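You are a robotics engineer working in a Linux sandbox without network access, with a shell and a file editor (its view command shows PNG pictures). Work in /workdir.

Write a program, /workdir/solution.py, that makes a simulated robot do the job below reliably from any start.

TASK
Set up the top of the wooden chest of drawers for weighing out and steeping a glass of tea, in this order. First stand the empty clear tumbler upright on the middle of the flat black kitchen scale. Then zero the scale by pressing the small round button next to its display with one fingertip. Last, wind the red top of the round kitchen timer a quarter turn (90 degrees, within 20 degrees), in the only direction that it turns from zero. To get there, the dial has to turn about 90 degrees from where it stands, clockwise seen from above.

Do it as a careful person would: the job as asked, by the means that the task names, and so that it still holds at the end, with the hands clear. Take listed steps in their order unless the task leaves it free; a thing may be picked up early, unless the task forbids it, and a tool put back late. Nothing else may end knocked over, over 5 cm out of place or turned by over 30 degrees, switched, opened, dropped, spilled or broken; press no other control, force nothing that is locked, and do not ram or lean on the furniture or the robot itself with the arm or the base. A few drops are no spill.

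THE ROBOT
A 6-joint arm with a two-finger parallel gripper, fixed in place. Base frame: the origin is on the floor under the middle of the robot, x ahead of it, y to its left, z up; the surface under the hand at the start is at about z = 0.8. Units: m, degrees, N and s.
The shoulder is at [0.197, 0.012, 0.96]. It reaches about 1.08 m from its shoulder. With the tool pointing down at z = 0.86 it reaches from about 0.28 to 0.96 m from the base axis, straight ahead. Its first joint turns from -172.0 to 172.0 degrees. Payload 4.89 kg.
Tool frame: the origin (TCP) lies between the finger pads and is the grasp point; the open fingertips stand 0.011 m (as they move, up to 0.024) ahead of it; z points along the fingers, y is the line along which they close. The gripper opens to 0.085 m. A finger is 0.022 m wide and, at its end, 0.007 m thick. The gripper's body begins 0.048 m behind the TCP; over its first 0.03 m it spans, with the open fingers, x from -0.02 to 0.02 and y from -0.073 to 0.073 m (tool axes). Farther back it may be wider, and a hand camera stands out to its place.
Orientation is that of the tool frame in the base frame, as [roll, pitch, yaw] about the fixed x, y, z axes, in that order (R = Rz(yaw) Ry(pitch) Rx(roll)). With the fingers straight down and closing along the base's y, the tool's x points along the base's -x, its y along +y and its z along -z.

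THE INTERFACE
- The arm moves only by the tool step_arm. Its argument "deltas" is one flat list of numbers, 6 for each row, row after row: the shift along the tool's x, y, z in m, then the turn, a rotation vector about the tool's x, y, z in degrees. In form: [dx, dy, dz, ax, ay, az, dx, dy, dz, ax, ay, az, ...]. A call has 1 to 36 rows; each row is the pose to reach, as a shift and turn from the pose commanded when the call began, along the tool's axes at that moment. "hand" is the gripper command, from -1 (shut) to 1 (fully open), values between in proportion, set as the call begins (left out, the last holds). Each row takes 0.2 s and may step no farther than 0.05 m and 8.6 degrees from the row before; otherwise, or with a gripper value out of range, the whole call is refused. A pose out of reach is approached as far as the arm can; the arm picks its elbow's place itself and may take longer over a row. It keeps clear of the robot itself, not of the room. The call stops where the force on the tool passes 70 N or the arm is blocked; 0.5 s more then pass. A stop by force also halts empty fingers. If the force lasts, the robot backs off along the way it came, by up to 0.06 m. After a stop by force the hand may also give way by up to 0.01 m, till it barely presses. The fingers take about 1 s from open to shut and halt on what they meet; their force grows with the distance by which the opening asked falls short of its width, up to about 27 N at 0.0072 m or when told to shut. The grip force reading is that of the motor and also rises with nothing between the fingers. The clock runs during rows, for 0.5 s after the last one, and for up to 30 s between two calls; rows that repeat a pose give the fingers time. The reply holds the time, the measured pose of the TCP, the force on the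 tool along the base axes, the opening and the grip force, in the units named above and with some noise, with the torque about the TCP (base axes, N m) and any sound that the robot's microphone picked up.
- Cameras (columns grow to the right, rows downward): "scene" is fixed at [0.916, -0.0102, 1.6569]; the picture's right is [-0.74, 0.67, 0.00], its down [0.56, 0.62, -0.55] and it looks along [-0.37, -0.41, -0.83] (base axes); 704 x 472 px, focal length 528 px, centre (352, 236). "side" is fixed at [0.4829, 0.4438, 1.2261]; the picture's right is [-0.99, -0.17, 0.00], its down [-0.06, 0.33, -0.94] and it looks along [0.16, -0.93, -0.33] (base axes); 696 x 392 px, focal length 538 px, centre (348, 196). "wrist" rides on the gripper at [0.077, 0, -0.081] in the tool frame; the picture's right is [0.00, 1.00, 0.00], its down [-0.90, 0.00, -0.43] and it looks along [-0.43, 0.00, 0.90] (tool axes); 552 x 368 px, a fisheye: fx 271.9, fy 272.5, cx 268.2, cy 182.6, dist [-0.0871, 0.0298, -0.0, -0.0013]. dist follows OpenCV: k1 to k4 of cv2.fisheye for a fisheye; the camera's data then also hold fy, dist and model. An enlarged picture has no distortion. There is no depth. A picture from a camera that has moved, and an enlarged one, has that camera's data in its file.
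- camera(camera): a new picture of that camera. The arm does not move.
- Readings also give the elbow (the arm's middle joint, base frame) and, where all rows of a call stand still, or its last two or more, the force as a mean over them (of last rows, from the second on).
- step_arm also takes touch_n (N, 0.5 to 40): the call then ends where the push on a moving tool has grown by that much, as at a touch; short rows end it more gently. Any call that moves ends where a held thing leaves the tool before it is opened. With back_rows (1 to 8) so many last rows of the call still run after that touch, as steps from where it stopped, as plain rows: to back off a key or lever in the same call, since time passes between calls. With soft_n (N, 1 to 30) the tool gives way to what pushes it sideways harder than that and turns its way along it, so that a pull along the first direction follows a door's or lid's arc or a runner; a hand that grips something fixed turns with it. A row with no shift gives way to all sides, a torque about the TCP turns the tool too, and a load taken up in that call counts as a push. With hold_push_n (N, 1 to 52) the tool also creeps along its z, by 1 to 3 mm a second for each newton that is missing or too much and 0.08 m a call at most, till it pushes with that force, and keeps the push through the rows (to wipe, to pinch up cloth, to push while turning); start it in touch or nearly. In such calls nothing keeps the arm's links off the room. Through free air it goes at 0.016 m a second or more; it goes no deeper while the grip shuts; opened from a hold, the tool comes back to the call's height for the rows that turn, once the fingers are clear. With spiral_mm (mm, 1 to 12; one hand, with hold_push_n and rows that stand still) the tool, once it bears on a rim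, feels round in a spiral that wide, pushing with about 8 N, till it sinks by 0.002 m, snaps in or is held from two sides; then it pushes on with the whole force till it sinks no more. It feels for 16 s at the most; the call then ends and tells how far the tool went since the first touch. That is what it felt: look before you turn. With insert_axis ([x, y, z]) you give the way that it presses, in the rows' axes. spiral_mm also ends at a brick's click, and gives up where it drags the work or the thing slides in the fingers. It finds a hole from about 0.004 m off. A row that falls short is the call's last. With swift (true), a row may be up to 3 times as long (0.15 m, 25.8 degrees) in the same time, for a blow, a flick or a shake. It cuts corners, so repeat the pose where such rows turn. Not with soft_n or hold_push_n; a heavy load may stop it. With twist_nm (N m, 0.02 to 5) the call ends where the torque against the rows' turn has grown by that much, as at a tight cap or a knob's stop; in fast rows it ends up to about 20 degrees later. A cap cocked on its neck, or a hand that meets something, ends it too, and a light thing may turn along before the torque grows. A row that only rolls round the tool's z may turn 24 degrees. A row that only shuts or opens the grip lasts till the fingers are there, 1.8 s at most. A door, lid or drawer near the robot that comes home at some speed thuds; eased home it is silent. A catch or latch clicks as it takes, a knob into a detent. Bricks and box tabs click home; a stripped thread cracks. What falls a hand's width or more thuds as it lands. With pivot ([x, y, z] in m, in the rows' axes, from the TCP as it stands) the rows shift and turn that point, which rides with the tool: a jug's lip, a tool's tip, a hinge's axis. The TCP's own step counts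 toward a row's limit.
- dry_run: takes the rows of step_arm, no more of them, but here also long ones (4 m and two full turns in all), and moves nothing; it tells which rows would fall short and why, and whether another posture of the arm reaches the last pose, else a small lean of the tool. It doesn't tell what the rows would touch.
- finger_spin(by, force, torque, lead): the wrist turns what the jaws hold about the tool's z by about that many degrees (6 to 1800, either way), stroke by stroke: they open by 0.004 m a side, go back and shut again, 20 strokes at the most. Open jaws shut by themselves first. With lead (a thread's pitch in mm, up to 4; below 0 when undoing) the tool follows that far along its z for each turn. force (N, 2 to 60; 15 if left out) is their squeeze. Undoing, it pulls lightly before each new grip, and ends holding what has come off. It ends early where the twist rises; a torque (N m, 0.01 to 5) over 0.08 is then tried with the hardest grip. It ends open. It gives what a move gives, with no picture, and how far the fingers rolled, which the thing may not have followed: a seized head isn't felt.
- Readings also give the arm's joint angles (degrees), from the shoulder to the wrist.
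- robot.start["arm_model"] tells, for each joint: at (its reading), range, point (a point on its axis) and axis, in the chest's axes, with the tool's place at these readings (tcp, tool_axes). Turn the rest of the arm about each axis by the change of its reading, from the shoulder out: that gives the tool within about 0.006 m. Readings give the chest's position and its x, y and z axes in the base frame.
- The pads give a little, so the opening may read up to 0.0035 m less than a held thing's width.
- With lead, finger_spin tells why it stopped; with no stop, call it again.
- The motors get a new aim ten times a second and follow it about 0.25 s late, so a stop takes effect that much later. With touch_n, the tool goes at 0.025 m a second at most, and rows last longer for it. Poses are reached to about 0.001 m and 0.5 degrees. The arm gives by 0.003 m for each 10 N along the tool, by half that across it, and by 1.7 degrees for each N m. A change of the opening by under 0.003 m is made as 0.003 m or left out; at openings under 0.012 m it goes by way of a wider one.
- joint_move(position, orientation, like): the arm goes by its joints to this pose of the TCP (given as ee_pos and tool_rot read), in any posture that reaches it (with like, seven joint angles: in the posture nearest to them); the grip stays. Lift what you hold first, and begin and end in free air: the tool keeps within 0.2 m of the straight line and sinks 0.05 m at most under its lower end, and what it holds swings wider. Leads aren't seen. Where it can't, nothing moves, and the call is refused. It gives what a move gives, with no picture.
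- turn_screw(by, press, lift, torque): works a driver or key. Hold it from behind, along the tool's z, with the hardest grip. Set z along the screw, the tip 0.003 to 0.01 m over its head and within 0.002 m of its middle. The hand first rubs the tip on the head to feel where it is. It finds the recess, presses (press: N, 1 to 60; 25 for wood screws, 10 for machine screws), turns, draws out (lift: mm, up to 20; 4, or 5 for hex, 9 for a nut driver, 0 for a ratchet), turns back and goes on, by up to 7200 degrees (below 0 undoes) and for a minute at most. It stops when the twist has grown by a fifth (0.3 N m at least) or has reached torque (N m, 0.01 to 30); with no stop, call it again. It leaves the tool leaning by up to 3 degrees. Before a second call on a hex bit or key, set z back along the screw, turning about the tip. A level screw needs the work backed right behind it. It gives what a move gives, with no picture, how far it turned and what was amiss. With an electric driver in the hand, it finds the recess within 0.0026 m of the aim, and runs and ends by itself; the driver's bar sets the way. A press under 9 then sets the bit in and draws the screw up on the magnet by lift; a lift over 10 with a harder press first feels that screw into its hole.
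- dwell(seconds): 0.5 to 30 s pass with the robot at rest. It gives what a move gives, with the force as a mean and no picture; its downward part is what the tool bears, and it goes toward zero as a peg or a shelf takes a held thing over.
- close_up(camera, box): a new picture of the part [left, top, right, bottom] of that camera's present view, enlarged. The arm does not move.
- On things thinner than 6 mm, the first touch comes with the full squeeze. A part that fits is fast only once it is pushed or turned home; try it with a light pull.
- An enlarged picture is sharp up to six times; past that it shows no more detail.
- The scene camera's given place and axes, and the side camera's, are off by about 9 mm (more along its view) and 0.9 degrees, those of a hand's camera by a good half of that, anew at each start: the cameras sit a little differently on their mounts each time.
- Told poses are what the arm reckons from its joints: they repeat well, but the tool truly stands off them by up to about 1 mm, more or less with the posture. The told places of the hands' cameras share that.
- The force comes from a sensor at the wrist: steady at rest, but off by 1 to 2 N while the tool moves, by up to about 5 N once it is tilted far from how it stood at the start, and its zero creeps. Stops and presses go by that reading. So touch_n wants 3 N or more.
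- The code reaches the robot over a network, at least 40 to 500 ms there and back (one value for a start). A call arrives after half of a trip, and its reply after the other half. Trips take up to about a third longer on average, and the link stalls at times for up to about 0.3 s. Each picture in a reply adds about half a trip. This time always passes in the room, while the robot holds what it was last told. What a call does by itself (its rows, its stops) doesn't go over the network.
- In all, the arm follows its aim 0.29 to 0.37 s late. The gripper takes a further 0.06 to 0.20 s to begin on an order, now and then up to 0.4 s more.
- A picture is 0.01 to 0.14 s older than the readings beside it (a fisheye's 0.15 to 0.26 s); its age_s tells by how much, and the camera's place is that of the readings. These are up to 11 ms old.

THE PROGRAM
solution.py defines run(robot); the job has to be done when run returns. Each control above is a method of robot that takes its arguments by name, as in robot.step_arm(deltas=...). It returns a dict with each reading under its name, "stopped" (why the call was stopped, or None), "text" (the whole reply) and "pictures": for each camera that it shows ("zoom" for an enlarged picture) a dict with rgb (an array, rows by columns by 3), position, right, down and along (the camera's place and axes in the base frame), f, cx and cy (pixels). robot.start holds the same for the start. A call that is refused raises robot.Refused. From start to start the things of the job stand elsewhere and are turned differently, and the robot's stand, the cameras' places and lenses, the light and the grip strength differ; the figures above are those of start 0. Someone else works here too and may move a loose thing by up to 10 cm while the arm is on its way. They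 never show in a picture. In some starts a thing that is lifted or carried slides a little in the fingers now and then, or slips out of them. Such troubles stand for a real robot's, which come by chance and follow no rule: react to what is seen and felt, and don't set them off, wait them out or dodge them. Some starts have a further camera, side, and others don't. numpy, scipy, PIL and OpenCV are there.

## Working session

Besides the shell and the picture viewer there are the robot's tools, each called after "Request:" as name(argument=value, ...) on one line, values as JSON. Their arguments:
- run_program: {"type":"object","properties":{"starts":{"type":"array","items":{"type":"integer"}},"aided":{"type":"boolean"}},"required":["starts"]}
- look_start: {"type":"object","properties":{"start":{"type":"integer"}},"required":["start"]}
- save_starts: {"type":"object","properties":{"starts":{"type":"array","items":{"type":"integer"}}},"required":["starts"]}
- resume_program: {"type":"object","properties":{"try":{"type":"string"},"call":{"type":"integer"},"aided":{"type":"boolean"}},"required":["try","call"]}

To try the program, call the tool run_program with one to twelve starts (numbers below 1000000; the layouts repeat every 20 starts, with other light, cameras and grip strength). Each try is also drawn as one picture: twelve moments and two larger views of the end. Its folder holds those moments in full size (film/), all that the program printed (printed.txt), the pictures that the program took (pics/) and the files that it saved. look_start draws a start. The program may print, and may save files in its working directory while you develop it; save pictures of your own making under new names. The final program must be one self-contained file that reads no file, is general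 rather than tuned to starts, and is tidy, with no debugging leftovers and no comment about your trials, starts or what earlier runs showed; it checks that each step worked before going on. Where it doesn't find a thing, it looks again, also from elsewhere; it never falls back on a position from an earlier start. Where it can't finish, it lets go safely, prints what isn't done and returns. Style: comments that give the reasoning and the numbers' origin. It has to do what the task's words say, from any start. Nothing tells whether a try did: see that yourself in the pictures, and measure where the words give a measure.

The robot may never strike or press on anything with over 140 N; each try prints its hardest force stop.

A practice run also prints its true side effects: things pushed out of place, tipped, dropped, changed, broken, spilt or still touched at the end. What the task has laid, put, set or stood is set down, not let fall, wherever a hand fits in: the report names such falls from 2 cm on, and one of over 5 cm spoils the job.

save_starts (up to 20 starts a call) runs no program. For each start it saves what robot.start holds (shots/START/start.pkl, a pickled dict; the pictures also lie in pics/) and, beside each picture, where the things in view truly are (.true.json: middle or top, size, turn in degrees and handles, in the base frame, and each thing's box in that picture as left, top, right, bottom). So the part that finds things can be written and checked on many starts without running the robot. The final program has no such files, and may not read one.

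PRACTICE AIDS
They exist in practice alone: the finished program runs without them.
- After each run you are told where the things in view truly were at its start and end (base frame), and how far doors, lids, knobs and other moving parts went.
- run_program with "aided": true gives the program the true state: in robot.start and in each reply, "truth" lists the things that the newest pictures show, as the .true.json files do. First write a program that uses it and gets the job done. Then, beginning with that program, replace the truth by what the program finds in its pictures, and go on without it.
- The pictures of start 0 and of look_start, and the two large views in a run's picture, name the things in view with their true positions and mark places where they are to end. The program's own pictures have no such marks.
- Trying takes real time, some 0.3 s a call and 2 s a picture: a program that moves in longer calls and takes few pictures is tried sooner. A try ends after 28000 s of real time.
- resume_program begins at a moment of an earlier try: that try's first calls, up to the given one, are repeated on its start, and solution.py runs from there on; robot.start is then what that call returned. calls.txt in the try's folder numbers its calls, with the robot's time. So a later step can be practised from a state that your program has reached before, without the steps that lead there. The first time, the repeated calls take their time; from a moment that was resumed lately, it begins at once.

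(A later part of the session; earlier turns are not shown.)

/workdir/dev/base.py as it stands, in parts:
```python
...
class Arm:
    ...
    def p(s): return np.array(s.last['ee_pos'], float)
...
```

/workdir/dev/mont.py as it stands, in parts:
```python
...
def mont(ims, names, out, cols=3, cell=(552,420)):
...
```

Request:
run_program(starts=[20,21,22,23,24,25,26,27,28,29], aided=true)

```text
start 20: the program ran to its end; ended at 48 s after 29 calls; force stops 0; side effects: none; picture: runs/008_start20/film.png
truly, at the start (base frame, m): tumbler middle [0.589, -0.305, 0.846], turned -71.0 degrees; kitchen scale pan top [0.753, -0.231, 0.818], turned -135.0 degrees; kitchen scale tare button middle [0.641, -0.196, 0.819], slid to -0.0 (shut 0.0, open 0.002); dial middle [0.942, -0.376, 0.848], turned to 0.0 degrees (shut 0.0, open 355.0); kitchen scale middle [0.74, -0.218, 0.809], turned -135.0 degrees
truly, at the end (base frame, m): tumbler middle [0.589, -0.305, 0.846], turned -71.0 degrees; kitchen scale pan top [0.753, -0.231, 0.818], turned -135.0 degrees; kitchen scale tare button middle [0.641, -0.196, 0.819], slid to -0.0 (shut 0.0, open 0.002); dial middle [0.942, -0.376, 0.848], turned to 0.0 degrees (shut 0.0, open 355.0); rubber stamp middle [0.726, -0.459, 0.839], turned -135.0 degrees; kitchen timer middle [0.942, -0.376, 0.817], turned 36.0 degrees; kitchen scale middle [0.74, -0.218, 0.809], turned -135.0 degrees; ink pad middle [0.627, -0.529, 0.808], turned -135.0 degrees
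truly, parts that move: kitchen scale tare button slides from 0 (shut) to 2 (open) mm: -0 at the start, -0 to -0 on the way, -0 at the end; dial turns from 0 (shut) to 355 (open) degrees: 0 at the start, 0 to 0 on the way, 0 at the end; top chest drawer slides from 0 (shut) to 343 (open) mm: 0 at the start, 0 to 0 on the way, 0 at the end

start 21: the program ran to its end; ended at 39 s after 29 calls; force stops 0; side effects: none; picture: runs/008_start21/film.png
truly, at the start (base frame, m): tumbler middle [0.433, -0.362, 0.846], turned -127.0 degrees; kitchen scale pan top [0.627, -0.286, 0.818], turned -135.0 degrees; kitchen scale tare button middle [0.515, -0.252, 0.819], slid to -0.0 (shut 0.0, open 0.002); dial middle [0.827, -0.318, 0.848], turned to 0.0 degrees (shut 0.0, open 355.0); microfibre cloth middle [0.246, -0.623, 0.803], its own corners [[0.242, -0.44, 0.803], [0.069, -0.62, 0.803], [0.248, -0.797, 0.803], [0.421, -0.617, 0.804]], 100% lying open; ink pad middle [0.501, -0.585, 0.808], turned -135.0 degrees; index card middle [0.424, -0.707, 0.8], turned -45.0 degrees; lid middle [0.19, -0.925, 1.01], turned -45.0 degrees; coaster middle [0.324, -0.833, 0.803], turned -45.0 degrees; top chest drawer middle [0.365, -0.507, 0.679], slid to 0.0 (shut 0.0, open 0.343); rubber stamp middle [0.6, -0.514, 0.839], turned -135.0 degrees
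truly, at the end (base frame, m): tumbler middle [0.433, -0.362, 0.846], turned -127.0 degrees; kitchen scale pan top [0.627, -0.286, 0.818], turned -135.0 degrees; kitchen scale tare button middle [0.515, -0.252, 0.819], slid to -0.0 (shut 0.0, open 0.002); dial middle [0.827, -0.318, 0.848], turned to 0.0 degrees (shut 0.0, open 355.0); kitchen scale middle [0.614, -0.274, 0.809], turned -135.0 degrees; kitchen timer middle [0.827, -0.318, 0.817], turned -162.0 degrees; rubber stamp middle [0.6, -0.514, 0.839], turned -135.0 degrees; ink pad middle [0.501, -0.585, 0.808], turned -135.0 degrees
truly, parts that move: kitchen scale tare button slides from 0 (shut) to 2 (open) mm: -0 at the start, -0 to -0 on the way, -0 at the end; dial turns from 0 (shut) to 355 (open) degrees: 0 at the start, 0 to 0 on the way, 0 at the end; top chest drawer slides from 0 (shut) to 343 (open) mm: 0 at the start, 0 to 0 on the way, 0 at the end; second chest drawer slides from 0 (shut) to 343 (open) mm: 0 at the start, 0 to 0 on the way, 0 at the end

start 22: the program ran to its end; ended at 48 s after 29 calls; force stops 0; side effects: none; picture: runs/008_start22/film.png
truly, at the start (base frame, m): tumbler middle [0.446, -0.475, 0.846], turned -1.0 degrees; kitchen scale pan top [0.727, -0.26, 0.818], turned -135.0 degrees; kitchen scale tare button middle [0.615, -0.225, 0.819], slid to -0.0 (shut 0.0, open 0.002); dial middle [0.813, -0.417, 0.848], turned to 0.0 degrees (shut 0.0, open 355.0)
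truly, at the end (base frame, m): tumbler middle [0.446, -0.475, 0.846], turned -1.0 degrees; kitchen scale pan top [0.727, -0.26, 0.818], turned -135.0 degrees; kitchen scale tare button middle [0.615, -0.225, 0.819], slid to -0.0 (shut 0.0, open 0.002); dial middle [0.813, -0.417, 0.848], turned to 0.0 degrees (shut 0.0, open 355.0); rubber stamp middle [0.7, -0.488, 0.839], turned -135.0 degrees; kitchen timer middle [0.813, -0.417, 0.817], turned -43.0 degrees; kitchen scale middle [0.714, -0.247, 0.809], turned -135.0 degrees; ink pad middle [0.601, -0.558, 0.808], turned -135.0 degrees; index card middle [0.46, -0.672, 0.8], turned -45.0 degrees; top chest drawer middle [0.401, -0.471, 0.679], slid to 0.0 (shut 0.0, open 0.343)
truly, parts that move: kitchen scale tare button slides from 0 (shut) to 2 (open) mm: -0 at the start, -0 to -0 on the way, -0 at the end; dial turns from 0 (shut) to 355 (open) degrees: 0 at the start, 0 to 0 on the way, 0 at the end; top chest drawer slides from 0 (shut) to 343 (open) mm: 0 at the start, 0 to 0 on the way, 0 at the end

start 23: the program ran to its end; ended at 38 s after 29 calls; force stops 0; side effects: none; picture: runs/008_start23/film.png
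truly, at the start (base frame, m): tumbler middle [0.547, -0.311, 0.846], turned 49.0 degrees; kitchen scale pan top [0.717, -0.25, 0.818], turned -135.0 degrees; kitchen scale tare button middle [0.605, -0.215, 0.819], slid to -0.0 (shut 0.0, open 0.002); dial middle [0.843, -0.394, 0.848], turned to 0.0 degrees (shut 0.0, open 355.0); microfibre cloth middle [0.282, -0.588, 0.803], its own corners [[0.277, -0.405, 0.803], [0.104, -0.584, 0.803], [0.284, -0.761, 0.803], [0.457, -0.582, 0.804]], 100% lying open; ink pad middle [0.591, -0.548, 0.808], turned -135.0 degrees; top chest drawer middle [0.401, -0.471, 0.679], slid to 0.0 (shut 0.0, open 0.343); rubber stamp middle [0.69, -0.478, 0.839], turned -135.0 degrees; index card middle [0.46, -0.672, 0.8], turned -45.0 degrees; kitchen scale middle [0.704, -0.237, 0.809], turned -135.0 degrees
truly, at the end (base frame, m): tumbler middle [0.547, -0.311, 0.846], turned 49.0 degrees; kitchen scale pan top [0.717, -0.25, 0.818], turned -135.0 degrees; kitchen scale tare button middle [0.605, -0.215, 0.819], slid to -0.0 (shut 0.0, open 0.002); dial middle [0.843, -0.394, 0.848], turned to 0.0 degrees (shut 0.0, open 355.0); rubber stamp middle [0.69, -0.478, 0.839], turned -135.0 degrees; kitchen timer middle [0.843, -0.394, 0.817], turned -55.0 degrees; kitchen scale middle [0.704, -0.237, 0.809], turned -135.0 degrees; ink pad middle [0.591, -0.548, 0.808], turned -135.0 degrees; index card middle [0.46, -0.672, 0.8], turned -45.0 degrees
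truly, parts that move: kitchen scale tare button slides from 0 (shut) to 2 (open) mm: -0 at the start, -0 to -0 on the way, -0 at the end; dial turns from 0 (shut) to 355 (open) degrees: 0 at the start, 0 to 0 on the way, 0 at the end; top chest drawer slides from 0 (shut) to 343 (open) mm: 0 at the start, 0 to 0 on the way, 0 at the end

start 24: the program ran to its end; ended at 35 s after 29 calls; force stops 0; side effects: none; picture: runs/008_start24/film.png
truly, at the start (base frame, m): tumbler middle [0.422, -0.242, 0.846], turned -40.0 degrees; kitchen scale pan top [0.652, -0.114, 0.818], turned -135.0 degrees; kitchen scale tare button middle [0.54, -0.08, 0.819], slid to -0.0 (shut 0.0, open 0.002); dial middle [0.731, -0.354, 0.848], turned to 0.0 degrees (shut 0.0, open 355.0); rubber stamp middle [0.625, -0.342, 0.839], turned -135.0 degrees; ink pad middle [0.526, -0.413, 0.808], turned -135.0 degrees; kitchen scale middle [0.639, -0.102, 0.809], turned -135.0 degrees; kitchen timer middle [0.731, -0.354, 0.817], turned 47.0 degrees
truly, at the end (base frame, m): tumbler middle [0.422, -0.242, 0.846], turned -40.0 degrees; kitchen scale pan top [0.652, -0.114, 0.818], turned -135.0 degrees; kitchen scale tare button middle [0.54, -0.08, 0.819], slid to -0.0 (shut 0.0, open 0.002); dial middle [0.731, -0.354, 0.848], turned to 0.0 degrees (shut 0.0, open 355.0); rubber stamp middle [0.625, -0.342, 0.839], turned -135.0 degrees; kitchen timer middle [0.731, -0.354, 0.817], turned 47.0 degrees; ink pad middle [0.526, -0.413, 0.808], turned -135.0 degrees; kitchen scale middle [0.639, -0.102, 0.809], turned -135.0 degrees; index card middle [0.46, -0.601, 0.8], turned -45.0 degrees; top chest drawer middle [0.401, -0.401, 0.679], slid to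 0.0 (shut 0.0, open 0.343); microfibre cloth middle [0.282, -0.517, 0.803], its own corners [[0.277, -0.334, 0.803], [0.104, -0.514, 0.803], [0.284, -0.691, 0.803], [0.457, -0.511, 0.804]], 100% lying open
truly, parts that move: kitchen scale tare button slides from 0 (shut) to 2 (open) mm: -0 at the start, -0 to -0 on the way, -0 at the end; dial turns from 0 (shut) to 355 (open) degrees: 0 at the start, 0 to 0 on the way, 0 at the end; top chest drawer slides from 0 (shut) to 343 (open) mm: 0 at the start, 0 to 0 on the way, 0 at the end; second chest drawer slides from 0 (shut) to 343 (open) mm: 0 at the start, 0 to 0 on the way, 0 at the end

start 25: the program ran to its end; ended at 38 s after 29 calls; force stops 0; side effects: none; picture: runs/008_start25/film.png
truly, at the start (base frame, m): tumbler middle [0.488, -0.246, 0.846], turned 106.0 degrees; kitchen scale pan top [0.648, -0.181, 0.818], turned -135.0 degrees; kitchen scale tare button middle [0.535, -0.146, 0.819], slid to -0.0 (shut 0.0, open 0.002); dial middle [0.771, -0.274, 0.848], turned to 0.0 degrees (shut 0.0, open 355.0); kitchen scale middle [0.635, -0.168, 0.809], turned -135.0 degrees
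truly, at the end (base frame, m): tumbler middle [0.488, -0.246, 0.846], turned 106.0 degrees; kitchen scale pan top [0.648, -0.181, 0.818], turned -135.0 degrees; kitchen scale tare button middle [0.535, -0.146, 0.819], slid to -0.0 (shut 0.0, open 0.002); dial middle [0.771, -0.274, 0.848], turned to 0.0 degrees (shut 0.0, open 355.0); kitchen scale middle [0.635, -0.168, 0.809], turned -135.0 degrees; kitchen timer middle [0.771, -0.274, 0.817], turned -166.0 degrees; rubber stamp middle [0.621, -0.408, 0.839], turned -135.0 degrees; ink pad middle [0.522, -0.479, 0.808], turned -135.0 degrees; top chest drawer middle [0.401, -0.471, 0.679], slid to 0.0 (shut 0.0, open 0.343)
truly, parts that move: kitchen scale tare button slides from 0 (shut) to 2 (open) mm: -0 at the start, -0 to -0 on the way, -0 at the end; dial turns from 0 (shut) to 355 (open) degrees: 0 at the start, 0 to 0 on the way, 0 at the end; top chest drawer slides from 0 (shut) to 343 (open) mm: 0 at the start, 0 to 0 on the way, 0 at the end

start 26: the program ran to its end; ended at 32 s after 29 calls; force stops 0; side effects: none; picture: runs/008_start26/film.png
truly, at the start (base frame, m): tumbler middle [0.503, -0.351, 0.846], turned -63.0 degrees; kitchen scale pan top [0.749, -0.211, 0.818], turned -135.0 degrees; kitchen scale tare button middle [0.636, -0.177, 0.819], slid to -0.0 (shut 0.0, open 0.002); dial middle [0.662, -0.342, 0.848], turned to 0.0 degrees (shut 0.0, open 355.0); kitchen scale middle [0.736, -0.198, 0.809], turned -135.0 degrees; kitchen timer middle [0.662, -0.342, 0.817], turned -59.0 degrees
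truly, at the end (base frame, m): tumbler middle [0.503, -0.351, 0.846], turned -63.0 degrees; kitchen scale pan top [0.749, -0.211, 0.818], turned -135.0 degrees; kitchen scale tare button middle [0.636, -0.177, 0.819], slid to -0.0 (shut 0.0, open 0.002); dial middle [0.662, -0.342, 0.848], turned to 0.0 degrees (shut 0.0, open 355.0); kitchen timer middle [0.662, -0.342, 0.817], turned -59.0 degrees; ink pad middle [0.623, -0.509, 0.808], turned -135.0 degrees; rubber stamp middle [0.722, -0.439, 0.839], turned -135.0 degrees; kitchen scale middle [0.736, -0.198, 0.809], turned -135.0 degrees; top chest drawer middle [0.436, -0.436, 0.679], slid to 0.0 (shut 0.0, open 0.343); index card middle [0.495, -0.636, 0.8], turned -45.0 degrees; microfibre cloth middle [0.317, -0.552, 0.803], its own corners [[0.313, -0.369, 0.803], [0.139, -0.549, 0.803], [0.319, -0.726, 0.803], [0.492, -0.546, 0.804]], 100% lying open
truly, parts that move: kitchen scale tare button slides from 0 (shut) to 2 (open) mm: -0 at the start, -0 to -0 on the way, -0 at the end; dial turns from 0 (shut) to 355 (open) degrees: 0 at the start, 0 to 0 on the way, 0 at the end; top chest drawer slides from 0 (shut) to 343 (open) mm: 0 at the start, 0 to 0 on the way, 0 at the end; second chest drawer slides from 0 (shut) to 343 (open) mm: 0 at the start, 0 to 0 on the way, 0 at the end

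start 27: the program ran to its end; ended at 36 s after 29 calls; force stops 0; side effects: none; picture: runs/008_start27/film.png
truly, at the start (base frame, m): tumbler middle [0.512, -0.201, 0.846], turned -134.0 degrees; kitchen scale pan top [0.714, -0.2, 0.818], turned -135.0 degrees; kitchen scale tare button middle [0.601, -0.165, 0.819], slid to -0.0 (shut 0.0, open 0.002); dial middle [0.912, -0.336, 0.848], turned to 0.0 degrees (shut 0.0, open 355.0); kitchen scale middle [0.701, -0.187, 0.809], turned -135.0 degrees; rubber stamp middle [0.687, -0.428, 0.839], turned -135.0 degrees
truly, at the end (base frame, m): tumbler middle [0.512, -0.201, 0.846], turned -134.0 degrees; kitchen scale pan top [0.714, -0.2, 0.818], turned -135.0 degrees; kitchen scale tare button middle [0.601, -0.165, 0.819], slid to -0.0 (shut 0.0, open 0.002); dial middle [0.912, -0.336, 0.848], turned to 0.0 degrees (shut 0.0, open 355.0); kitchen timer middle [0.912, -0.336, 0.817], turned -134.0 degrees; rubber stamp middle [0.687, -0.428, 0.839], turned -135.0 degrees; kitchen scale middle [0.701, -0.187, 0.809], turned -135.0 degrees; ink pad middle [0.588, -0.498, 0.808], turned -135.0 degrees
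truly, parts that move: kitchen scale tare button slides from 0 (shut) to 2 (open) mm: -0 at the start, -0 to -0 on the way, -0 at the end; dial turns from 0 (shut) to 355 (open) degrees: 0 at the start, 0 to 0 on the way, 0 at the end; top chest drawer slides from 0 (shut) to 343 (open) mm: 0 at the start, 0 to 0 on the way, 0 at the end

start 28: the program ran to its end; ended at 38 s after 29 calls; force stops 0; side effects: none; picture: runs/008_start28/film.png
truly, at the start (base frame, m): tumbler middle [0.427, -0.307, 0.846], turned -164.0 degrees; kitchen scale pan top [0.754, -0.216, 0.818], turned -135.0 degrees; kitchen scale tare button middle [0.641, -0.181, 0.819], slid to -0.0 (shut 0.0, open 0.002); dial middle [0.845, -0.338, 0.848], turned to 0.0 degrees (shut 0.0, open 355.0); kitchen scale middle [0.741, -0.203, 0.809], turned -135.0 degrees; ink pad middle [0.628, -0.514, 0.808], turned -135.0 degrees; microfibre cloth middle [0.317, -0.552, 0.803], its own corners [[0.313, -0.369, 0.803], [0.139, -0.549, 0.803], [0.319, -0.726, 0.803], [0.492, -0.546, 0.804]], 100% lying open; rubber stamp middle [0.727, -0.444, 0.839], turned -135.0 degrees; top chest drawer middle [0.436, -0.436, 0.679], slid to 0.0 (shut 0.0, open 0.343)
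truly, at the end (base frame, m): tumbler middle [0.427, -0.307, 0.846], turned -164.0 degrees; kitchen scale pan top [0.754, -0.216, 0.818], turned -135.0 degrees; kitchen scale tare button middle [0.641, -0.181, 0.819], slid to -0.0 (shut 0.0, open 0.002); dial middle [0.845, -0.338, 0.848], turned to 0.0 degrees (shut 0.0, open 355.0); rubber stamp middle [0.727, -0.444, 0.839], turned -135.0 degrees; kitchen timer middle [0.845, -0.338, 0.817], turned -8.0 degrees; kitchen scale middle [0.741, -0.203, 0.809], turned -135.0 degrees; ink pad middle [0.628, -0.514, 0.808], turned -135.0 degrees; index card middle [0.495, -0.636, 0.8], turned -45.0 degrees; top chest drawer middle [0.436, -0.436, 0.679], slid to 0.0 (shut 0.0, open 0.343)
truly, parts that move: kitchen scale tare button slides from 0 (shut) to 2 (open) mm: -0 at the start, -0 to -0 on the way, -0 at the end; dial turns from 0 (shut) to 355 (open) degrees: 0 at the start, 0 to 0 on the way, 0 at the end; top chest drawer slides from 0 (shut) to 343 (open) mm: 0 at the start, 0 to 0 on the way, 0 at the end; second chest drawer slides from 0 (shut) to 343 (open) mm: 0 at the start, 0 to 0 on the way, 0 at the end

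start 29: the program ran to its end; ended at 37 s after 29 calls; force stops 0; side effects: none; picture: runs/008_start29/film.png
truly, at the start (base frame, m): tumbler middle [0.378, -0.327, 0.846], turned 178.0 degrees; kitchen scale pan top [0.631, -0.164, 0.818], turned -135.0 degrees; kitchen scale tare button middle [0.518, -0.129, 0.819], slid to -0.0 (shut 0.0, open 0.002); dial middle [0.837, -0.269, 0.848], turned to 0.0 degrees (shut 0.0, open 355.0); kitchen scale middle [0.618, -0.151, 0.809], turned -135.0 degrees; rubber stamp middle [0.604, -0.391, 0.839], turned -135.0 degrees; ink pad middle [0.505, -0.462, 0.808], turned -135.0 degrees
truly, at the end (base frame, m): tumbler middle [0.378, -0.327, 0.846], turned 178.0 degrees; kitchen scale pan top [0.631, -0.164, 0.818], turned -135.0 degrees; kitchen scale tare button middle [0.518, -0.129, 0.819], slid to -0.0 (shut 0.0, open 0.002); dial middle [0.837, -0.269, 0.848], turned to 0.0 degrees (shut 0.0, open 355.0); kitchen timer middle [0.837, -0.269, 0.817], turned 128.0 degrees; rubber stamp middle [0.604, -0.391, 0.839], turned -135.0 degrees; kitchen scale middle [0.618, -0.151, 0.809], turned -135.0 degrees; ink pad middle [0.505, -0.462, 0.808], turned -135.0 degrees
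truly, parts that move: kitchen scale tare button slides from 0 (shut) to 2 (open) mm: -0 at the start, -0 to -0 on the way, -0 at the end; dial turns from 0 (shut) to 355 (open) degrees: 0 at the start, 0 to 0 on the way, 0 at the end; top chest drawer slides from 0 (shut) to 343 (open) mm: 0 at the start, 0 to 0 on the way, 0 at the end; second chest drawer slides from 0 (shut) to 343 (open) mm: 0 at the start, 0 to 0 on the way, 0 at the end
```

Request:
save_starts(starts=[40,41,42,43,44,45,46,47,48,49,50,51,52,53,54,55,56,57,58,59])

```text
shots/40: start.pkl, pics/000_scene.true.json, pics/000_wrist.true.json, pics/000_side.true.json
shots/41: start.pkl, pics/000_scene.true.json, pics/000_wrist.true.json, pics/000_side.true.json
shots/42: start.pkl, pics/000_scene.true.json, pics/000_wrist.true.json, pics/000_side.true.json
shots/43: start.pkl, pics/000_scene.true.json, pics/000_wrist.true.json, pics/000_side.true.json
shots/44: start.pkl, pics/000_scene.true.json, pics/000_wrist.true.json, pics/000_side.true.json
shots/45: start.pkl, pics/000_scene.true.json, pics/000_wrist.true.json, pics/000_side.true.json
shots/46: start.pkl, pics/000_scene.true.json, pics/000_wrist.true.json, pics/000_side.true.json
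shots/47: start.pkl, pics/000_scene.true.json, pics/000_wrist.true.json, pics/000_side.true.json
shots/48: start.pkl, pics/000_scene.true.json, pics/000_wrist.true.json, pics/000_side.true.json
shots/49: start.pkl, pics/000_scene.true.json, pics/000_wrist.true.json, pics/000_side.true.json
shots/50: start.pkl, pics/000_scene.true.json, pics/000_wrist.true.json, pics/000_side.true.json
shots/51: start.pkl, pics/000_scene.true.json, pics/000_wrist.true.json, pics/000_side.true.json
shots/52: start.pkl, pics/000_scene.true.json, pics/000_wrist.true.json, pics/000_side.true.json
shots/53: start.pkl, pics/000_scene.true.json, pics/000_wrist.true.json, pics/000_side.true.json
shots/54: start.pkl, pics/000_scene.true.json, pics/000_wrist.true.json, pics/000_side.true.json
shots/55: start.pkl, pics/000_scene.true.json, pics/000_wrist.true.json, pics/000_side.true.json
shots/56: start.pkl, pics/000_scene.true.json, pics/000_wrist.true.json, pics/000_side.true.json
shots/57: start.pkl, pics/000_scene.true.json, pics/000_wrist.true.json, pics/000_side.true.json
shots/58: start.pkl, pics/000_scene.true.json, pics/000_wrist.true.json, pics/000_side.true.json
shots/59: start.pkl, pics/000_scene.true.json, pics/000_wrist.true.json, pics/000_side.true.json
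```

```bash
cd /workdir; cat > dev/data.py <<'E'
import pickle, json, glob, os, numpy as np
def shot(s):
    d=pickle.load(open(f'/workdir/shots/{s}/start.pkl','rb')); th={}
    for f in glob.glob(f'/workdir/shots/{s}/pics/*.true.json'):
        for t in json.load(open(f))['things']: th.setdefault(t['name'],t)
    return d,th
def shots(): return sorted(int(x) for x in os.listdir('/workdir/shots'))
def survey(s):
    L=pickle.load(open(glob.glob(f'/workdir/runs/00[89]_start{s}/log.pkl')[0],'rb')); th={}; V={}
    for tag,r in L:
        for t in r.get('truth',[]): th[t['name']]=t
        if tag=='start': V['start']=r
        else: V[tag]=list(r['pictures'].values())[0]
    return V,th
E
cat > dev/v2.py <<'E'
import sys; sys.path.insert(0,'dev')
from data import *; from mont import mont
V,th=survey(24)
ims=[V[k]['rgb'] for k in ['C0','C2','C2z','C4','T1','T1z','K0','K0z']]; names=['C0','C2','C2z','C4','T1','T1z','K0','K0z']
for s,k in ((21,'K2z'),(22,'K1z'),(29,'K2z'),(28,'K0z')):
    V,th=survey(s); ims.append(V[k]['rgb']); names.append(f"{s} {k} yaw {th['kitchen timer']['yaw']}")
mont(ims,names,'pics/a.png',4,(480,400))
E
python3 dev/v2.py
```

```text
(no output)
```

View /workdir/pics/a.png

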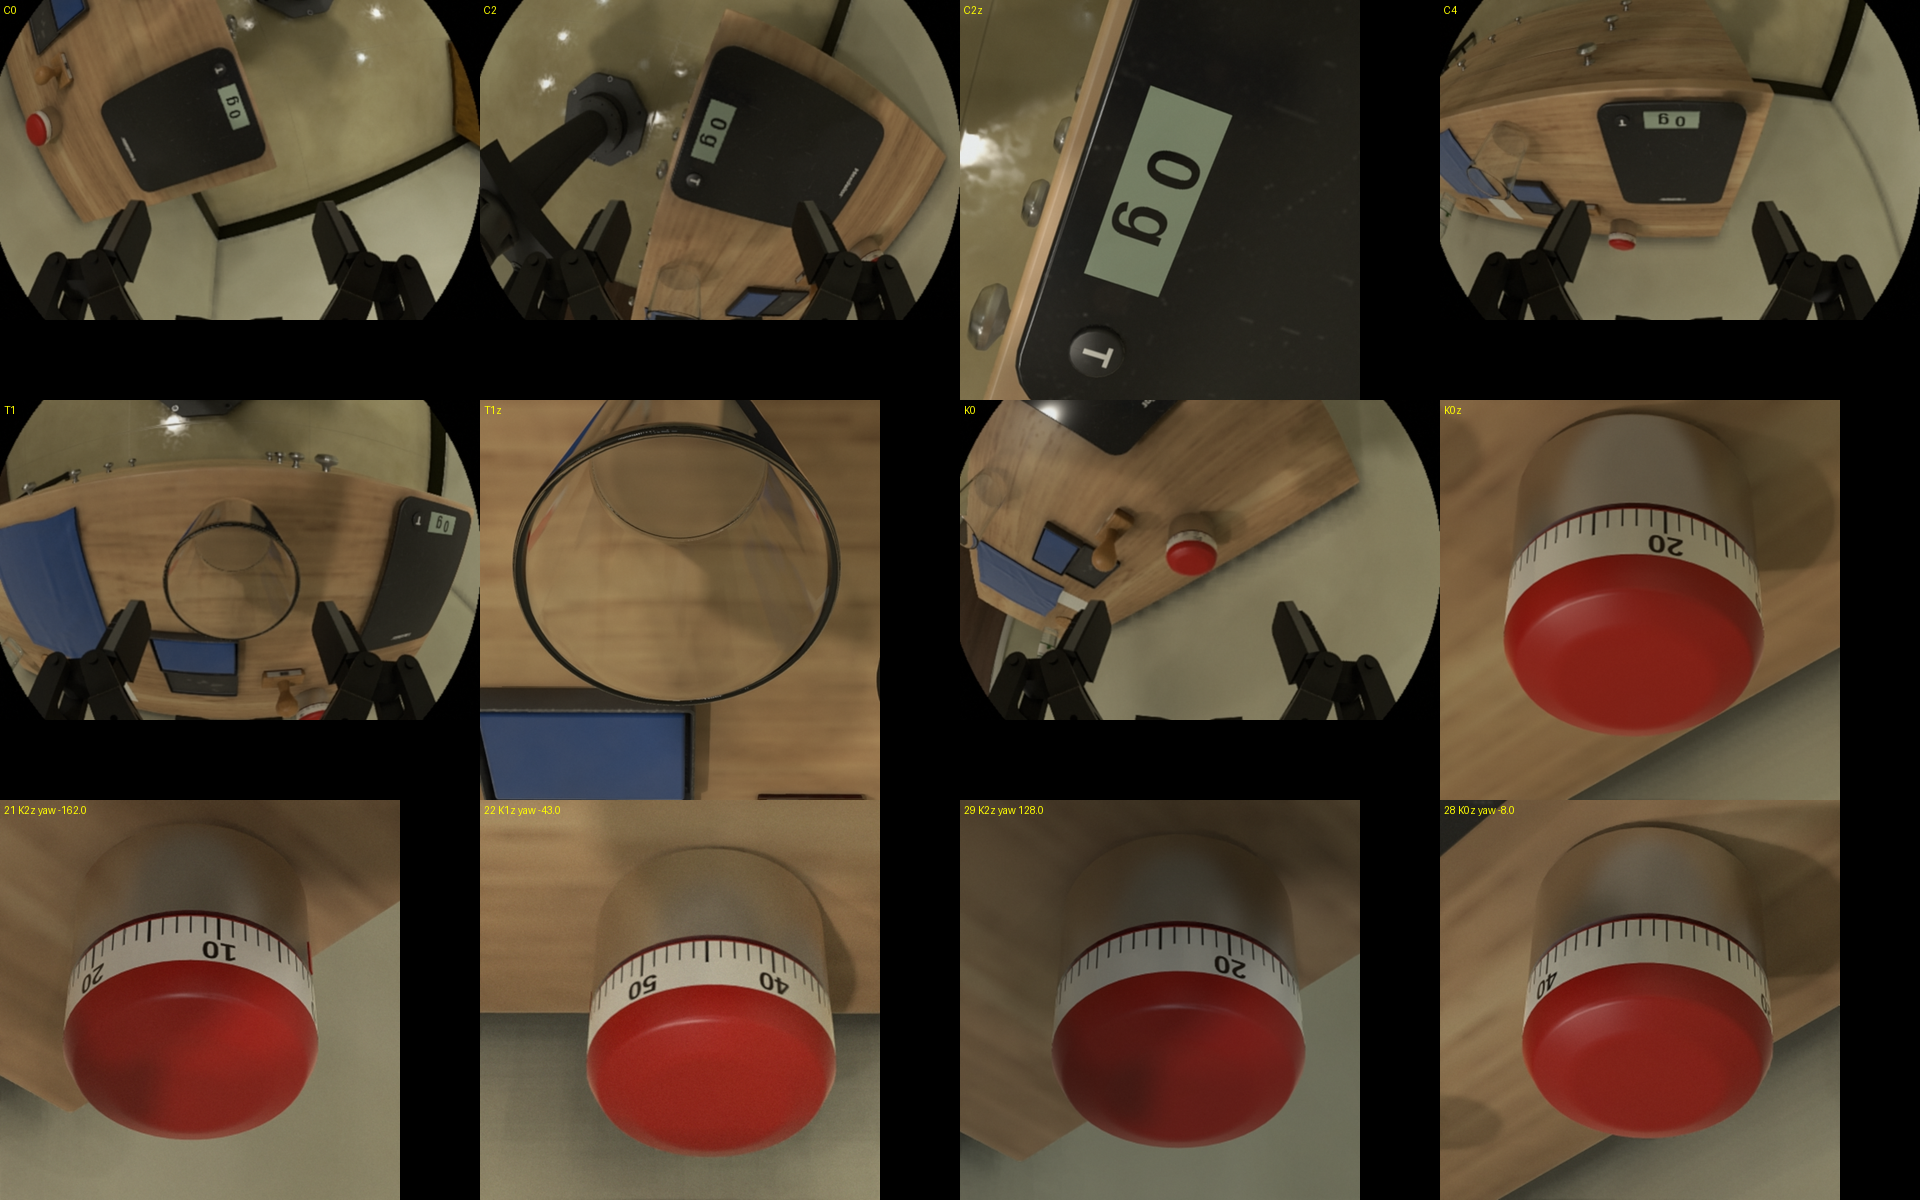

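```bash
cd /workdir; cat > dev/vis.py <<'E'
import cv2
import numpy as np
from scipy import ndimage, optimize, signal
from scipy.spatial.transform import Rotation

UP = np.array([0.0, 0.0, 1.0])
TOP_Z = 0.80
GLASS_H, GLASS_R, RIM_WALL = 0.092, 0.039, 0.0022
SCALE_H, SCALE_HALF, SCALE_CORNER = 0.018, np.array([0.110, 0.085]), 0.02
DISPLAY_AT, DISPLAY_HALF = np.array([0.085, 0.0]), np.array([0.014, 0.034])
TIMER_R, TIMER_H = 0.031, 0.062


def heading(deg):
    a = np.radians(deg)
    return np.stack([np.cos(a), np.sin(a), np.zeros_like(a)], -1)


def at_height(p, z):
    return np.array([p[0], p[1], z])


class View:
    def __init__(self, pic, mount=np.zeros(6)):
        self.pic = pic
        self.rgb = np.asarray(pic['rgb'], np.float32)
        self.grey = self.rgb.mean(axis=2)
        told = Rotation.from_matrix(np.column_stack([pic['right'], pic['down'], pic['along']])).as_matrix()
        self.position = np.asarray(pic['position']) + told @ mount[:3]
        self.axes = told @ Rotation.from_rotvec(mount[3:]).as_matrix()
        self.fisheye = pic.get('model') == 'fisheye'

    def project(self, points):
        pic = self.pic
        x, y, z = np.moveaxis((np.asarray(points) - self.position) @ self.axes, -1, 0)
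        if self.fisheye:
            r = np.hypot(x, y) + 1e-12
            angle = np.arctan2(r, z)
            gain = angle * (1 + sum(k * angle ** (2 * i + 2) for i, k in enumerate(pic['dist']))) / r
            ahead = angle < np.radians(58)
        else:
            ahead = z > 0.01
            gain = 1 / np.maximum(z, 0.01)
        u = pic['cx'] + pic['f'] * gain * x
        v = pic['cy'] + pic.get('fy', pic['f']) * gain * y
        rows, cols = self.grey.shape
        return u, v, ahead & (u > 1) & (u < cols - 2) & (v > 1) & (v < rows - 2)

    def sample(self, points, image=None):
        u, v, seen = self.project(points)
        image = self.grey if image is None else image
        return cv2.remap(image, u.astype(np.float32), v.astype(np.float32), cv2.INTER_LINEAR,
                         borderMode=cv2.BORDER_REPLICATE), seen

    def pixel_size(self, point):
        return np.linalg.norm(point - self.position) / self.pic['f']

    def smooth(self, point, step, image=None):
        image = self.grey if image is None else image
        sigma = 0.45 * step / self.pixel_size(point)
        return cv2.GaussianBlur(image, (0, 0), sigma) if sigma > 0.5 else image

    def aim(self, z):
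        along = self.axes[:, 2]
        return self.position + along * (z - self.position[2]) / min(along[2], -0.3)


def level_grid(centre, half, step):
    ticks = np.arange(-round(half / step), round(half / step) + 1) * step
    x, y = np.meshgrid(ticks, ticks, indexing='ij')
    return np.stack([x, y, np.zeros_like(x)], -1) + centre


def unit_slopes(grey, seen, floor):
    logs = cv2.GaussianBlur(np.log(grey + 12), (0, 0), 0.8)
    gx, gy = np.gradient(logs)
    slope = (gx + 1j * gy) * ndimage.binary_erosion(seen, iterations=2)
    return slope / (np.abs(slope) + floor)


def rectangle(centre, half, corner, step):
    points, normals = [], []
    for axis in (0, 1):
        run = np.arange(-half[1 - axis] + corner + step / 2, half[1 - axis] - corner, step)
        for sign in (-1, 1):
            normal = sign * 1j ** axis
            points.append(complex(*centre) + normal * half[axis] + 1j ** (1 - axis) * run)
            normals.append(np.full(len(run), normal))
    return np.concatenate(points), np.concatenate(normals)


def match_outline(slopes, points, normals, step):
    n = int(np.abs(points).max() / step) + 2
    kernel = np.zeros((2 * n + 1, 2 * n + 1), complex)
    np.add.at(kernel, (np.round(points.real / step).astype(int) + n, np.round(points.imag / step).astype(int) + n), normals / len(points))
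    f = lambda a, k: cv2.filter2D(a.astype(np.float32), -1, k.astype(np.float32), borderType=cv2.BORDER_CONSTANT)
    return f(slopes.real, kernel.real) + f(slopes.imag, kernel.imag)


def spot_scale(view, near, reach, top_z=TOP_Z):
    step = 0.003
    grid = level_grid(at_height(near, top_z + SCALE_H), reach + 0.14, step)
    grey, seen = view.sample(grid, view.smooth(near, step))
    slopes = unit_slopes(grey, seen, 0.06)
    body, body_n = rectangle((0, 0), SCALE_HALF, SCALE_CORNER, step)
    lcd, lcd_n = rectangle(DISPLAY_AT, DISPLAY_HALF, 0.002, step / 2)
    best = (-1, None, None)
    for yaw in np.arange(0, 360, 3.0):
        turn = np.exp(1j * np.radians(yaw))
        a = match_outline(slopes, body * turn, body_n * turn, step)
        b = match_outline(slopes, lcd * turn, -lcd_n * turn, step)
        score = (a + b) / 2
        k = np.unravel_index(score.argmax(), score.shape)
        if score[k] > best[0]:
            best = (score[k], grid[k], yaw, a[k], b[k])
    return best


def ring_map(view, grid, step):
    centre = grid[len(grid) // 2, len(grid) // 2]
    grey, seen = view.sample(grid, view.smooth(centre, step))
    logs = np.log(grey + 12)
    seen = ndimage.binary_erosion(seen, iterations=3)
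    angles = np.arange(0, 360, 7.5)
    n = int(GLASS_R / step) + 6
    padded = np.pad(logs, n, mode='edge'); pseen = np.pad(seen, n)
    def shifted(a, r, deg):
        d = heading(deg) * r / step
        return cv2.warpAffine(a, np.float32([[1, 0, d[1]], [0, 1, d[0]]]), a.shape[::-1], flags=cv2.INTER_LINEAR | cv2.WARP_INVERSE_MAP, borderMode=cv2.BORDER_REPLICATE)
    r = GLASS_R - RIM_WALL / 2
    gap = max(0.003, 2.0 * view.pixel_size(centre))
    total = np.zeros_like(logs)
    seenf = seen.astype(np.float32)
    for deg in angles:
        dip = np.minimum(shifted(logs, r - gap, deg), shifted(logs, r + gap, deg)) - shifted(logs, r, deg)
        total += np.clip(dip / 0.12, 0, 1) * shifted(seenf, r, deg)
    return total / len(angles)


def redness(rgb):
    r, g, b = np.moveaxis(rgb, -1, 0)
    return (r - np.maximum(g, b)) / (r + 10)
E
cat > dev/t1.py <<'E'
import sys, time; sys.path.insert(0,'dev')
from data import *; from vis import *
for s in shots():
    d,th=shot(s); out=f'{s:3d} '
    for cam in ('scene','side'):
        if cam not in d['pictures']: continue
        v=View(d['pictures'][cam]); t=time.time()
        b=spot_scale(v,View(d['pictures']['scene']).aim(0.8),0.35)
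        pan=np.array(th['kitchen scale pan']['top']); c=pan+0.018*heading(135.)
        out+=f'| {cam} sc {b[0]:.2f} ({b[3]:.2f} {b[4]:.2f}) e {np.linalg.norm((b[1]-c)[:2])*1000:4.0f} yaw {b[2]:.0f} '
        g=level_grid(at_height(View(d['pictures']['scene']).aim(0.8),0.892),0.45,0.0015)
        m=ring_map(v,g,0.0015); k=np.unravel_index(m.argmax(),m.shape)
        far=np.linalg.norm((g-th['tumbler']['centre'])[...,:2],axis=-1)>0.06
        out+=f"ring {m[k]:.2f} e {np.linalg.norm((g[k]-th['tumbler']['centre'])[:2])*1000:4.0f} other {m[far].max():.2f} "
    print(out, '%.1f'%(time.time()-t))
E
python3 dev/t1.py
```

```text
  0 | scene sc 0.78 (0.82 0.75) e   16 yaw 135 ring 0.87 e   14 other 0.33 | side sc 0.61 (0.55 0.67) e    9 yaw 135 ring 0.52 e  293 other 0.52  2.2
  1 | scene sc 0.68 (0.72 0.65) e   15 yaw 135 ring 0.75 e   14 other 0.48 | side sc 0.64 (0.60 0.68) e    6 yaw 135 ring 0.24 e  217 other 0.24  2.2
  2 | scene sc 0.63 (0.60 0.67) e    8 yaw 132 ring 0.88 e    3 other 0.27 | side sc 0.53 (0.32 0.74) e   14 yaw 135 ring 0.22 e  531 other 0.22  2.1
  3 | scene sc 0.75 (0.71 0.78) e    6 yaw 138 ring 0.75 e    7 other 0.42 | side sc 0.59 (0.49 0.69) e   24 yaw 132 ring 0.26 e  299 other 0.26  2.1
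  4 | scene sc 0.70 (0.64 0.75) e    4 yaw 135 ring 1.00 e    5 other 0.35 | side sc 0.47 (0.25 0.69) e   14 yaw 138 ring 0.51 e    9 other 0.27  2.0
  5 | scene sc 0.45 (0.34 0.57) e   46 yaw 45 ring 0.62 e    2 other 0.46 | side sc 0.57 (0.39 0.74) e   14 yaw 138 ring 0.44 e   22 other 0.44  2.1
  6 | scene sc 0.71 (0.72 0.71) e   11 yaw 135 ring 0.75 e   18 other 0.36 | side sc 0.53 (0.42 0.65) e   13 yaw 132 ring 0.25 e  262 other 0.25  2.1
  7 | scene sc 0.72 (0.73 0.71) e    9 yaw 135 ring 0.89 e   12 other 0.38 | side sc 0.45 (0.23 0.66) e   20 yaw 135 ring 0.45 e   18 other 0.26  2.1
  8 | scene sc 0.69 (0.62 0.77) e   15 yaw 135 ring 0.51 e   11 other 0.38 | side sc 0.57 (0.62 0.52) e   22 yaw 132 ring 0.83 e    7 other 0.26  2.1
  9 | scene sc 0.63 (0.51 0.76) e   14 yaw 135 ring 0.70 e    6 other 0.28 | side sc 0.54 (0.31 0.76) e   18 yaw 132 ring 0.23 e  223 other 0.23  2.1
 10 | scene sc 0.52 (0.47 0.58) e    8 yaw 138 ring 0.86 e   18 other 0.53 | side sc 0.67 (0.69 0.65) e    8 yaw 135 ring 0.43 e  275 other 0.43  2.0
 11 | scene sc 0.51 (0.35 0.67) e   10 yaw 138 ring 0.60 e    2 other 0.38 | side sc 0.64 (0.53 0.75) e    5 yaw 135 ring 0.46 e  224 other 0.46  2.0
 12 | scene sc 0.57 (0.38 0.76) e   28 yaw 132 ring 0.48 e   22 other 0.23 | side sc 0.70 (0.68 0.71) e   19 yaw 135 ring 0.47 e   30 other 0.21  2.1
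 13 | scene sc 0.56 (0.52 0.60) e   13 yaw 135 ring 0.69 e   12 other 0.51 | side sc 0.54 (0.56 0.52) e   28 yaw 135 ring 0.49 e   21 other 0.26  2.1
 14 | scene sc 0.74 (0.76 0.72) e   18 yaw 135 ring 0.84 e   13 other 0.33 | side sc 0.64 (0.64 0.64) e   16 yaw 138 ring 0.42 e   19 other 0.24  2.1
 15 | scene sc 0.71 (0.74 0.68) e   35 yaw 132 ring 1.00 e   17 other 0.28 | side sc 0.60 (0.49 0.72) e    8 yaw 138 ring 0.43 e   20 other 0.37  2.1
 16 | scene sc 0.70 (0.64 0.76) e   10 yaw 138 ring 0.80 e   11 other 0.52 | side sc 0.63 (0.53 0.74) e   13 yaw 138 ring 0.74 e   14 other 0.44  2.1
 17 | scene sc 0.65 (0.62 0.68) e    6 yaw 135 ring 0.65 e    9 other 0.41 | side sc 0.61 (0.56 0.65) e   11 yaw 135 ring 0.49 e  277 other 0.49  2.1
 18 | scene sc 0.74 (0.72 0.76) e   13 yaw 135 ring 0.56 e    8 other 0.37 | side sc 0.64 (0.53 0.74) e    2 yaw 132 ring 0.20 e  149 other 0.20  2.2
 19 | scene sc 0.74 (0.66 0.81) e   26 yaw 132 ring 0.66 e   21 other 0.32 | side sc 0.54 (0.34 0.73) e   29 yaw 132 ring 0.78 e   23 other 0.46  2.1
 40 | scene sc 0.74 (0.65 0.83) e   12 yaw 135 ring 0.51 e   23 other 0.34 | side sc 0.58 (0.55 0.61) e    7 yaw 135 ring 0.38 e   84 other 0.38  2.1
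 41 | scene sc 0.79 (0.79 0.79) e    4 yaw 135 ring 0.57 e    6 other 0.21 | side sc 0.59 (0.38 0.79) e   11 yaw 132 ring 0.25 e   14 other 0.21  2.1
 42 | scene sc 0.66 (0.52 0.80) e   28 yaw 135 ring 0.52 e   12 other 0.31 | side sc 0.65 (0.54 0.75) e   20 yaw 138 ring 0.48 e   34 other 0.44  1.9
 43 | scene sc 0.77 (0.77 0.76) e    2 yaw 135 ring 0.66 e    6 other 0.29 | side sc 0.63 (0.44 0.82) e    7 yaw 135 ring 0.49 e  242 other 0.49  2.0
 44 | scene sc 0.76 (0.71 0.82) e    7 yaw 138 ring 0.66 e    3 other 0.35 | side sc 0.64 (0.57 0.71) e    7 yaw 135 ring 0.48 e  210 other 0.48  2.0
 45 | scene sc 0.47 (0.44 0.50) e   15 yaw 135 ring 0.53 e   24 other 0.30 | side sc 0.53 (0.37 0.68) e   16 yaw 135 ring 0.28 e  217 other 0.28  2.1
 46 | scene sc 0.76 (0.75 0.77) e   17 yaw 138 ring 0.99 e   18 other 0.37 | side sc 0.60 (0.44 0.77) e    9 yaw 138 ring 0.54 e  177 other 0.54  1.8
 47 | scene sc 0.78 (0.78 0.79) e   11 yaw 135 ring 0.80 e    9 other 0.24 | side sc 0.54 (0.37 0.71) e   15 yaw 138 ring 0.52 e   13 other 0.28  2.1
 48 | scene sc 0.57 (0.62 0.51) e    1 yaw 135 ring 0.86 e    2 other 0.34 | side sc 0.65 (0.68 0.61) e   22 yaw 135 ring 0.57 e   21 other 0.49  2.1
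 49 | scene sc 0.48 (0.39 0.58) e   46 yaw 45 ring 0.55 e   11 other 0.48 | side sc 0.55 (0.40 0.71) e   23 yaw 135 ring 0.43 e   28 other 0.32  2.0
 50 | scene sc 0.75 (0.67 0.83) e   20 yaw 135 ring 0.49 e   21 other 0.46 | side sc 0.56 (0.40 0.72) e   14 yaw 135 ring 0.48 e  248 other 0.48  2.0
 51 | scene sc 0.78 (0.78 0.79) e   19 yaw 135 ring 0.70 e   24 other 0.36 | side sc 0.58 (0.42 0.75) e   18 yaw 135 ring 0.47 e    8 other 0.30  2.0
 52 | scene sc 0.49 (0.56 0.43) e    9 yaw 135 ring 0.51 e   20 other 0.44 | side sc 0.59 (0.46 0.72) e   11 yaw 132 ring 0.22 e  248 other 0.22  2.0
 53 | scene sc 0.67 (0.54 0.80) e   19 yaw 135 ring 0.53 e   21 other 0.38 | side sc 0.54 (0.38 0.71) e   22 yaw 129 ring 0.42 e   19 other 0.25  2.0
 54 | scene sc 0.74 (0.71 0.77) e    7 yaw 135 ring 0.54 e    5 other 0.37 | side sc 0.54 (0.35 0.72) e   16 yaw 135 ring 0.44 e    7 other 0.22  2.0
 55 | scene sc 0.76 (0.75 0.78) e   11 yaw 135 ring 0.64 e    7 other 0.32 | side sc 0.62 (0.52 0.72) e    6 yaw 138 ring 0.41 e  120 other 0.41  2.1
 56 | scene sc 0.71 (0.65 0.76) e   21 yaw 132 ring 0.95 e   16 other 0.34 | side sc 0.54 (0.62 0.45) e   30 yaw 135 ring 0.83 e   14 other 0.33  2.2
 57 | scene sc 0.54 (0.34 0.74) e   22 yaw 135 ring 0.51 e   13 other 0.29 | side sc 0.60 (0.63 0.58) e   20 yaw 135 ring 0.33 e   20 other 0.25  2.1
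 58 | scene sc 0.80 (0.80 0.79) e   19 yaw 135 ring 0.59 e   20 other 0.21 | side sc 0.63 (0.51 0.76) e    5 yaw 135 ring 0.25 e   67 other 0.25  2.1
 59 | scene sc 0.70 (0.71 0.70) e    2 yaw 135 ring 0.54 e   22 other 0.48 | side sc 0.48 (0.51 0.44) e   36 yaw 135 ring 0.68 e   14 other 0.27  2.1
```

```bash
cd /workdir; cat >> dev/vis.py <<'E'


def find_edges(view, points, normals, reach, image=None, step=0.0002):
    """Offsets along the normals at which the image rises most steeply, and the rise there."""
    offsets = np.arange(-reach, reach + step / 2, step)
    values, seen = view.sample(points[:, None] + offsets[:, None] * normals[:, None], image)
    width = max(0.7 * view.pixel_size(points.mean(axis=0)) / step, 1.0)
    slope = ndimage.gaussian_filter1d(values, width, axis=1, order=1, mode='nearest') * width * 2.5
    k = np.clip(slope.argmax(axis=1), 1, len(offsets) - 2)
    a, b, c = (slope[np.arange(len(k)), k + d] for d in (-1, 0, 1))
    shift = np.clip(0.5 * (a - c) / np.minimum(a - 2 * b + c, -1e-9), -1, 1)
    return offsets[k] + shift * step, b * seen.all(axis=1)


def scale_points(pose, local):
    """pose = x, y, z, yaw; local as complex numbers."""
    w = np.asarray(local) * np.exp(1j * np.radians(pose[3]))
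    return np.stack([w.real, w.imag, 0 * w.real], -1) + pose[:3]


def display_corners(view, pose):
    logs = np.log(view.grey + 12)
    corners = scale_points(pose, complex(*DISPLAY_AT) + np.array([1, -1, -1, 1]) * DISPLAY_HALF[0] + 1j * np.array([1, 1, -1, -1]) * DISPLAY_HALF[1])
    for reach in (0.0045, 0.002, 0.0015):
        lines = []; info = []
        for a, b in zip(corners, np.roll(corners, -1, axis=0)):
            along = (b - a) / np.linalg.norm(b - a)
            inward = np.cross(UP, along)
            t = np.linspace(0.1, 0.9, 25)
            pts = a + t[:, None] * (b - a)
            off, rise = find_edges(view, pts, np.tile(inward, (25, 1)), reach)
            i, j = np.triu_indices(25, 6)
            slope = np.median((off[j] - off[i]) / (t[j] - t[i]))
            base = np.median(off - slope * t)
            good = (np.abs(off - base - slope * t) < 0.0003) & (rise > 3)
            if good.sum() < 13:
                if reach < 0.002: return None
            else:
                slope, base = np.polyfit(t[good], off[good], 1)
            lines.append(np.cross(np.r_[(a + base * inward)[:2], 1], np.r_[(b + (base + slope) * inward)[:2], 1]))
        meets = np.cross(np.roll(lines, 1, axis=0), lines)
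        corners = np.column_stack([meets[:, :2] / meets[:, 2:], np.full(4, pose[2])])
    return corners
E
cat > dev/t2.py <<'E'
import sys, time; sys.path.insert(0,'dev')
from data import *; from vis import *
np.set_printoptions(precision=2,suppress=True,linewidth=200)
res={}
for s in range(20,30):
    V,th=survey(s)
    pan=np.array(th['kitchen scale pan']['top']); c=pan+0.018*heading(135.)
    obs=[]; sc=[]
    for k in ['C0','C1','C2','C3','C4']:
        v=View(V[k]); b=spot_scale(v,c,0.05); pose=np.r_[b[1],b[2]]
        cs=display_corners(v,pose); sc.append(round(float(b[0]),2))
        if cs is None: print('   fail',k); continue
        rays=(cs-v.position)@v.axes; obs.append((V[k],rays/np.linalg.norm(rays,axis=1)[:,None]))
    def resid(x,free=True):
        m=x[:6]; pose=x[6:10]; h=x[10:12]
        C=scale_points(pose, np.array([1,-1,-1,1])*h[0]+1j*np.array([1,1,-1,-1])*h[1]); r=[]
        for pic,rays in obs:
            v=View.__new__(View); told=Rotation.from_matrix(np.column_stack([pic['right'],pic['down'],pic['along']])).as_matrix()
            pos=pic['position']+told@m[:3]; ax=told@Rotation.from_rotvec(m[3:]).as_matrix()
            d=rays@ax.T; hit=pos+d*((pose[2]-pos[2])/d[:,2])[:,None]
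            r.append((hit-C)[:,:2].ravel()/0.0003)
        return np.r_[np.concatenate(r),m[:3]/0.004,m[3:]/np.radians(0.4),(pose[2]-0.818)/0.003]
    x0=np.r_[np.zeros(6),c+0.085*heading(135.),135,0.014,0.034]
    o=optimize.least_squares(resid,x0,x_scale=np.r_[[1e-3]*9,1,1e-3,1e-3]); x=o.x
    rel=(x[6:9]-pan)
    print(s,sc,'t',x[:3]*1000,'r',np.degrees(x[3:6]),'z %.1f yaw %.2f'%(x[8]*1000,x[9]),'half',x[10:]*1000,'rel u,v %.1f %.1f'%(rel@heading(135.)*1000,rel@heading(225.)*1000),'rms %.2f'%(np.sqrt(np.mean(o.fun[:-7]**2))*0.3))
    res[s]=x
pickle.dump(res,open('dev/cal.pkl','wb'))
E
python3 dev/t2.py
```

```text
20 [0.8, 0.78, 0.76, 0.79, 0.76] t [1.25 1.96 0.28] r [-0.03  0.27  0.11] z 818.2 yaw 135.05 half [12.32 30.56] rel u,v 104.7 -0.2 rms 0.12
21 [0.79, 0.79, 0.75, 0.76, 0.73] t [ 2.38  2.19 -0.97] r [-0.18  0.24  0.04] z 818.6 yaw 134.55 half [12.29 30.32] rel u,v 103.8 -0.7 rms 0.16
22 [0.78, 0.77, 0.72, 0.71, 0.75] t [-6.13 -3.3  -7.01] r [-0.02 -0.01  0.02] z 818.9 yaw 134.99 half [12.38 30.32] rel u,v 105.2 0.5 rms 0.15
23 [0.82, 0.81, 0.77, 0.78, 0.77] t [-4.9   2.94  0.7 ] r [-0.19  0.41  0.22] z 818.9 yaw 134.91 half [12.36 30.55] rel u,v 102.1 -1.0 rms 0.14
24 [0.82, 0.82, 0.78, 0.79, 0.76] t [1.11 0.93 2.82] r [-0.54 -0.11 -0.04] z 818.9 yaw 135.05 half [12.44 30.49] rel u,v 105.4 0.8 rms 0.15
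25 [0.82, 0.8, 0.76, 0.78, 0.75] t [8.13 0.04 3.31] r [-0.04  0.12  0.16] z 818.4 yaw 134.85 half [12.46 30.62] rel u,v 103.5 -0.6 rms 0.16
   fail C2
26 [0.77, 0.74, 0.68, 0.72, 0.68] t [ 1.56  2.45 -6.87] r [-0.07  0.88  0.41] z 818.3 yaw 135.29 half [12.59 30.68] rel u,v 103.6 -0.5 rms 0.19
   fail C2
   fail C3
27 [0.72, 0.68, 0.59, 0.61, 0.61] t [-4.87 -1.74 -2.64] r [0.   0.27 0.16] z 818.2 yaw 134.69 half [11.85 29.3 ] rel u,v 103.8 0.4 rms 0.14
   fail C1
   fail C3
28 [0.76, 0.77, 0.72, 0.68, 0.67] t [-1.85  1.92 -2.46] r [-0.06 -0.14 -0.05] z 818.2 yaw 134.52 half [12.15 29.96] rel u,v 105.6 1.0 rms 0.14
   fail C3
29 [0.79, 0.79, 0.77, 0.75, 0.77] t [-2.81 -0.73 -3.24] r [-0.08 -0.24 -0.06] z 819.1 yaw 134.68 half [12.27 30.36] rel u,v 104.9 0.8 rms 0.17
```

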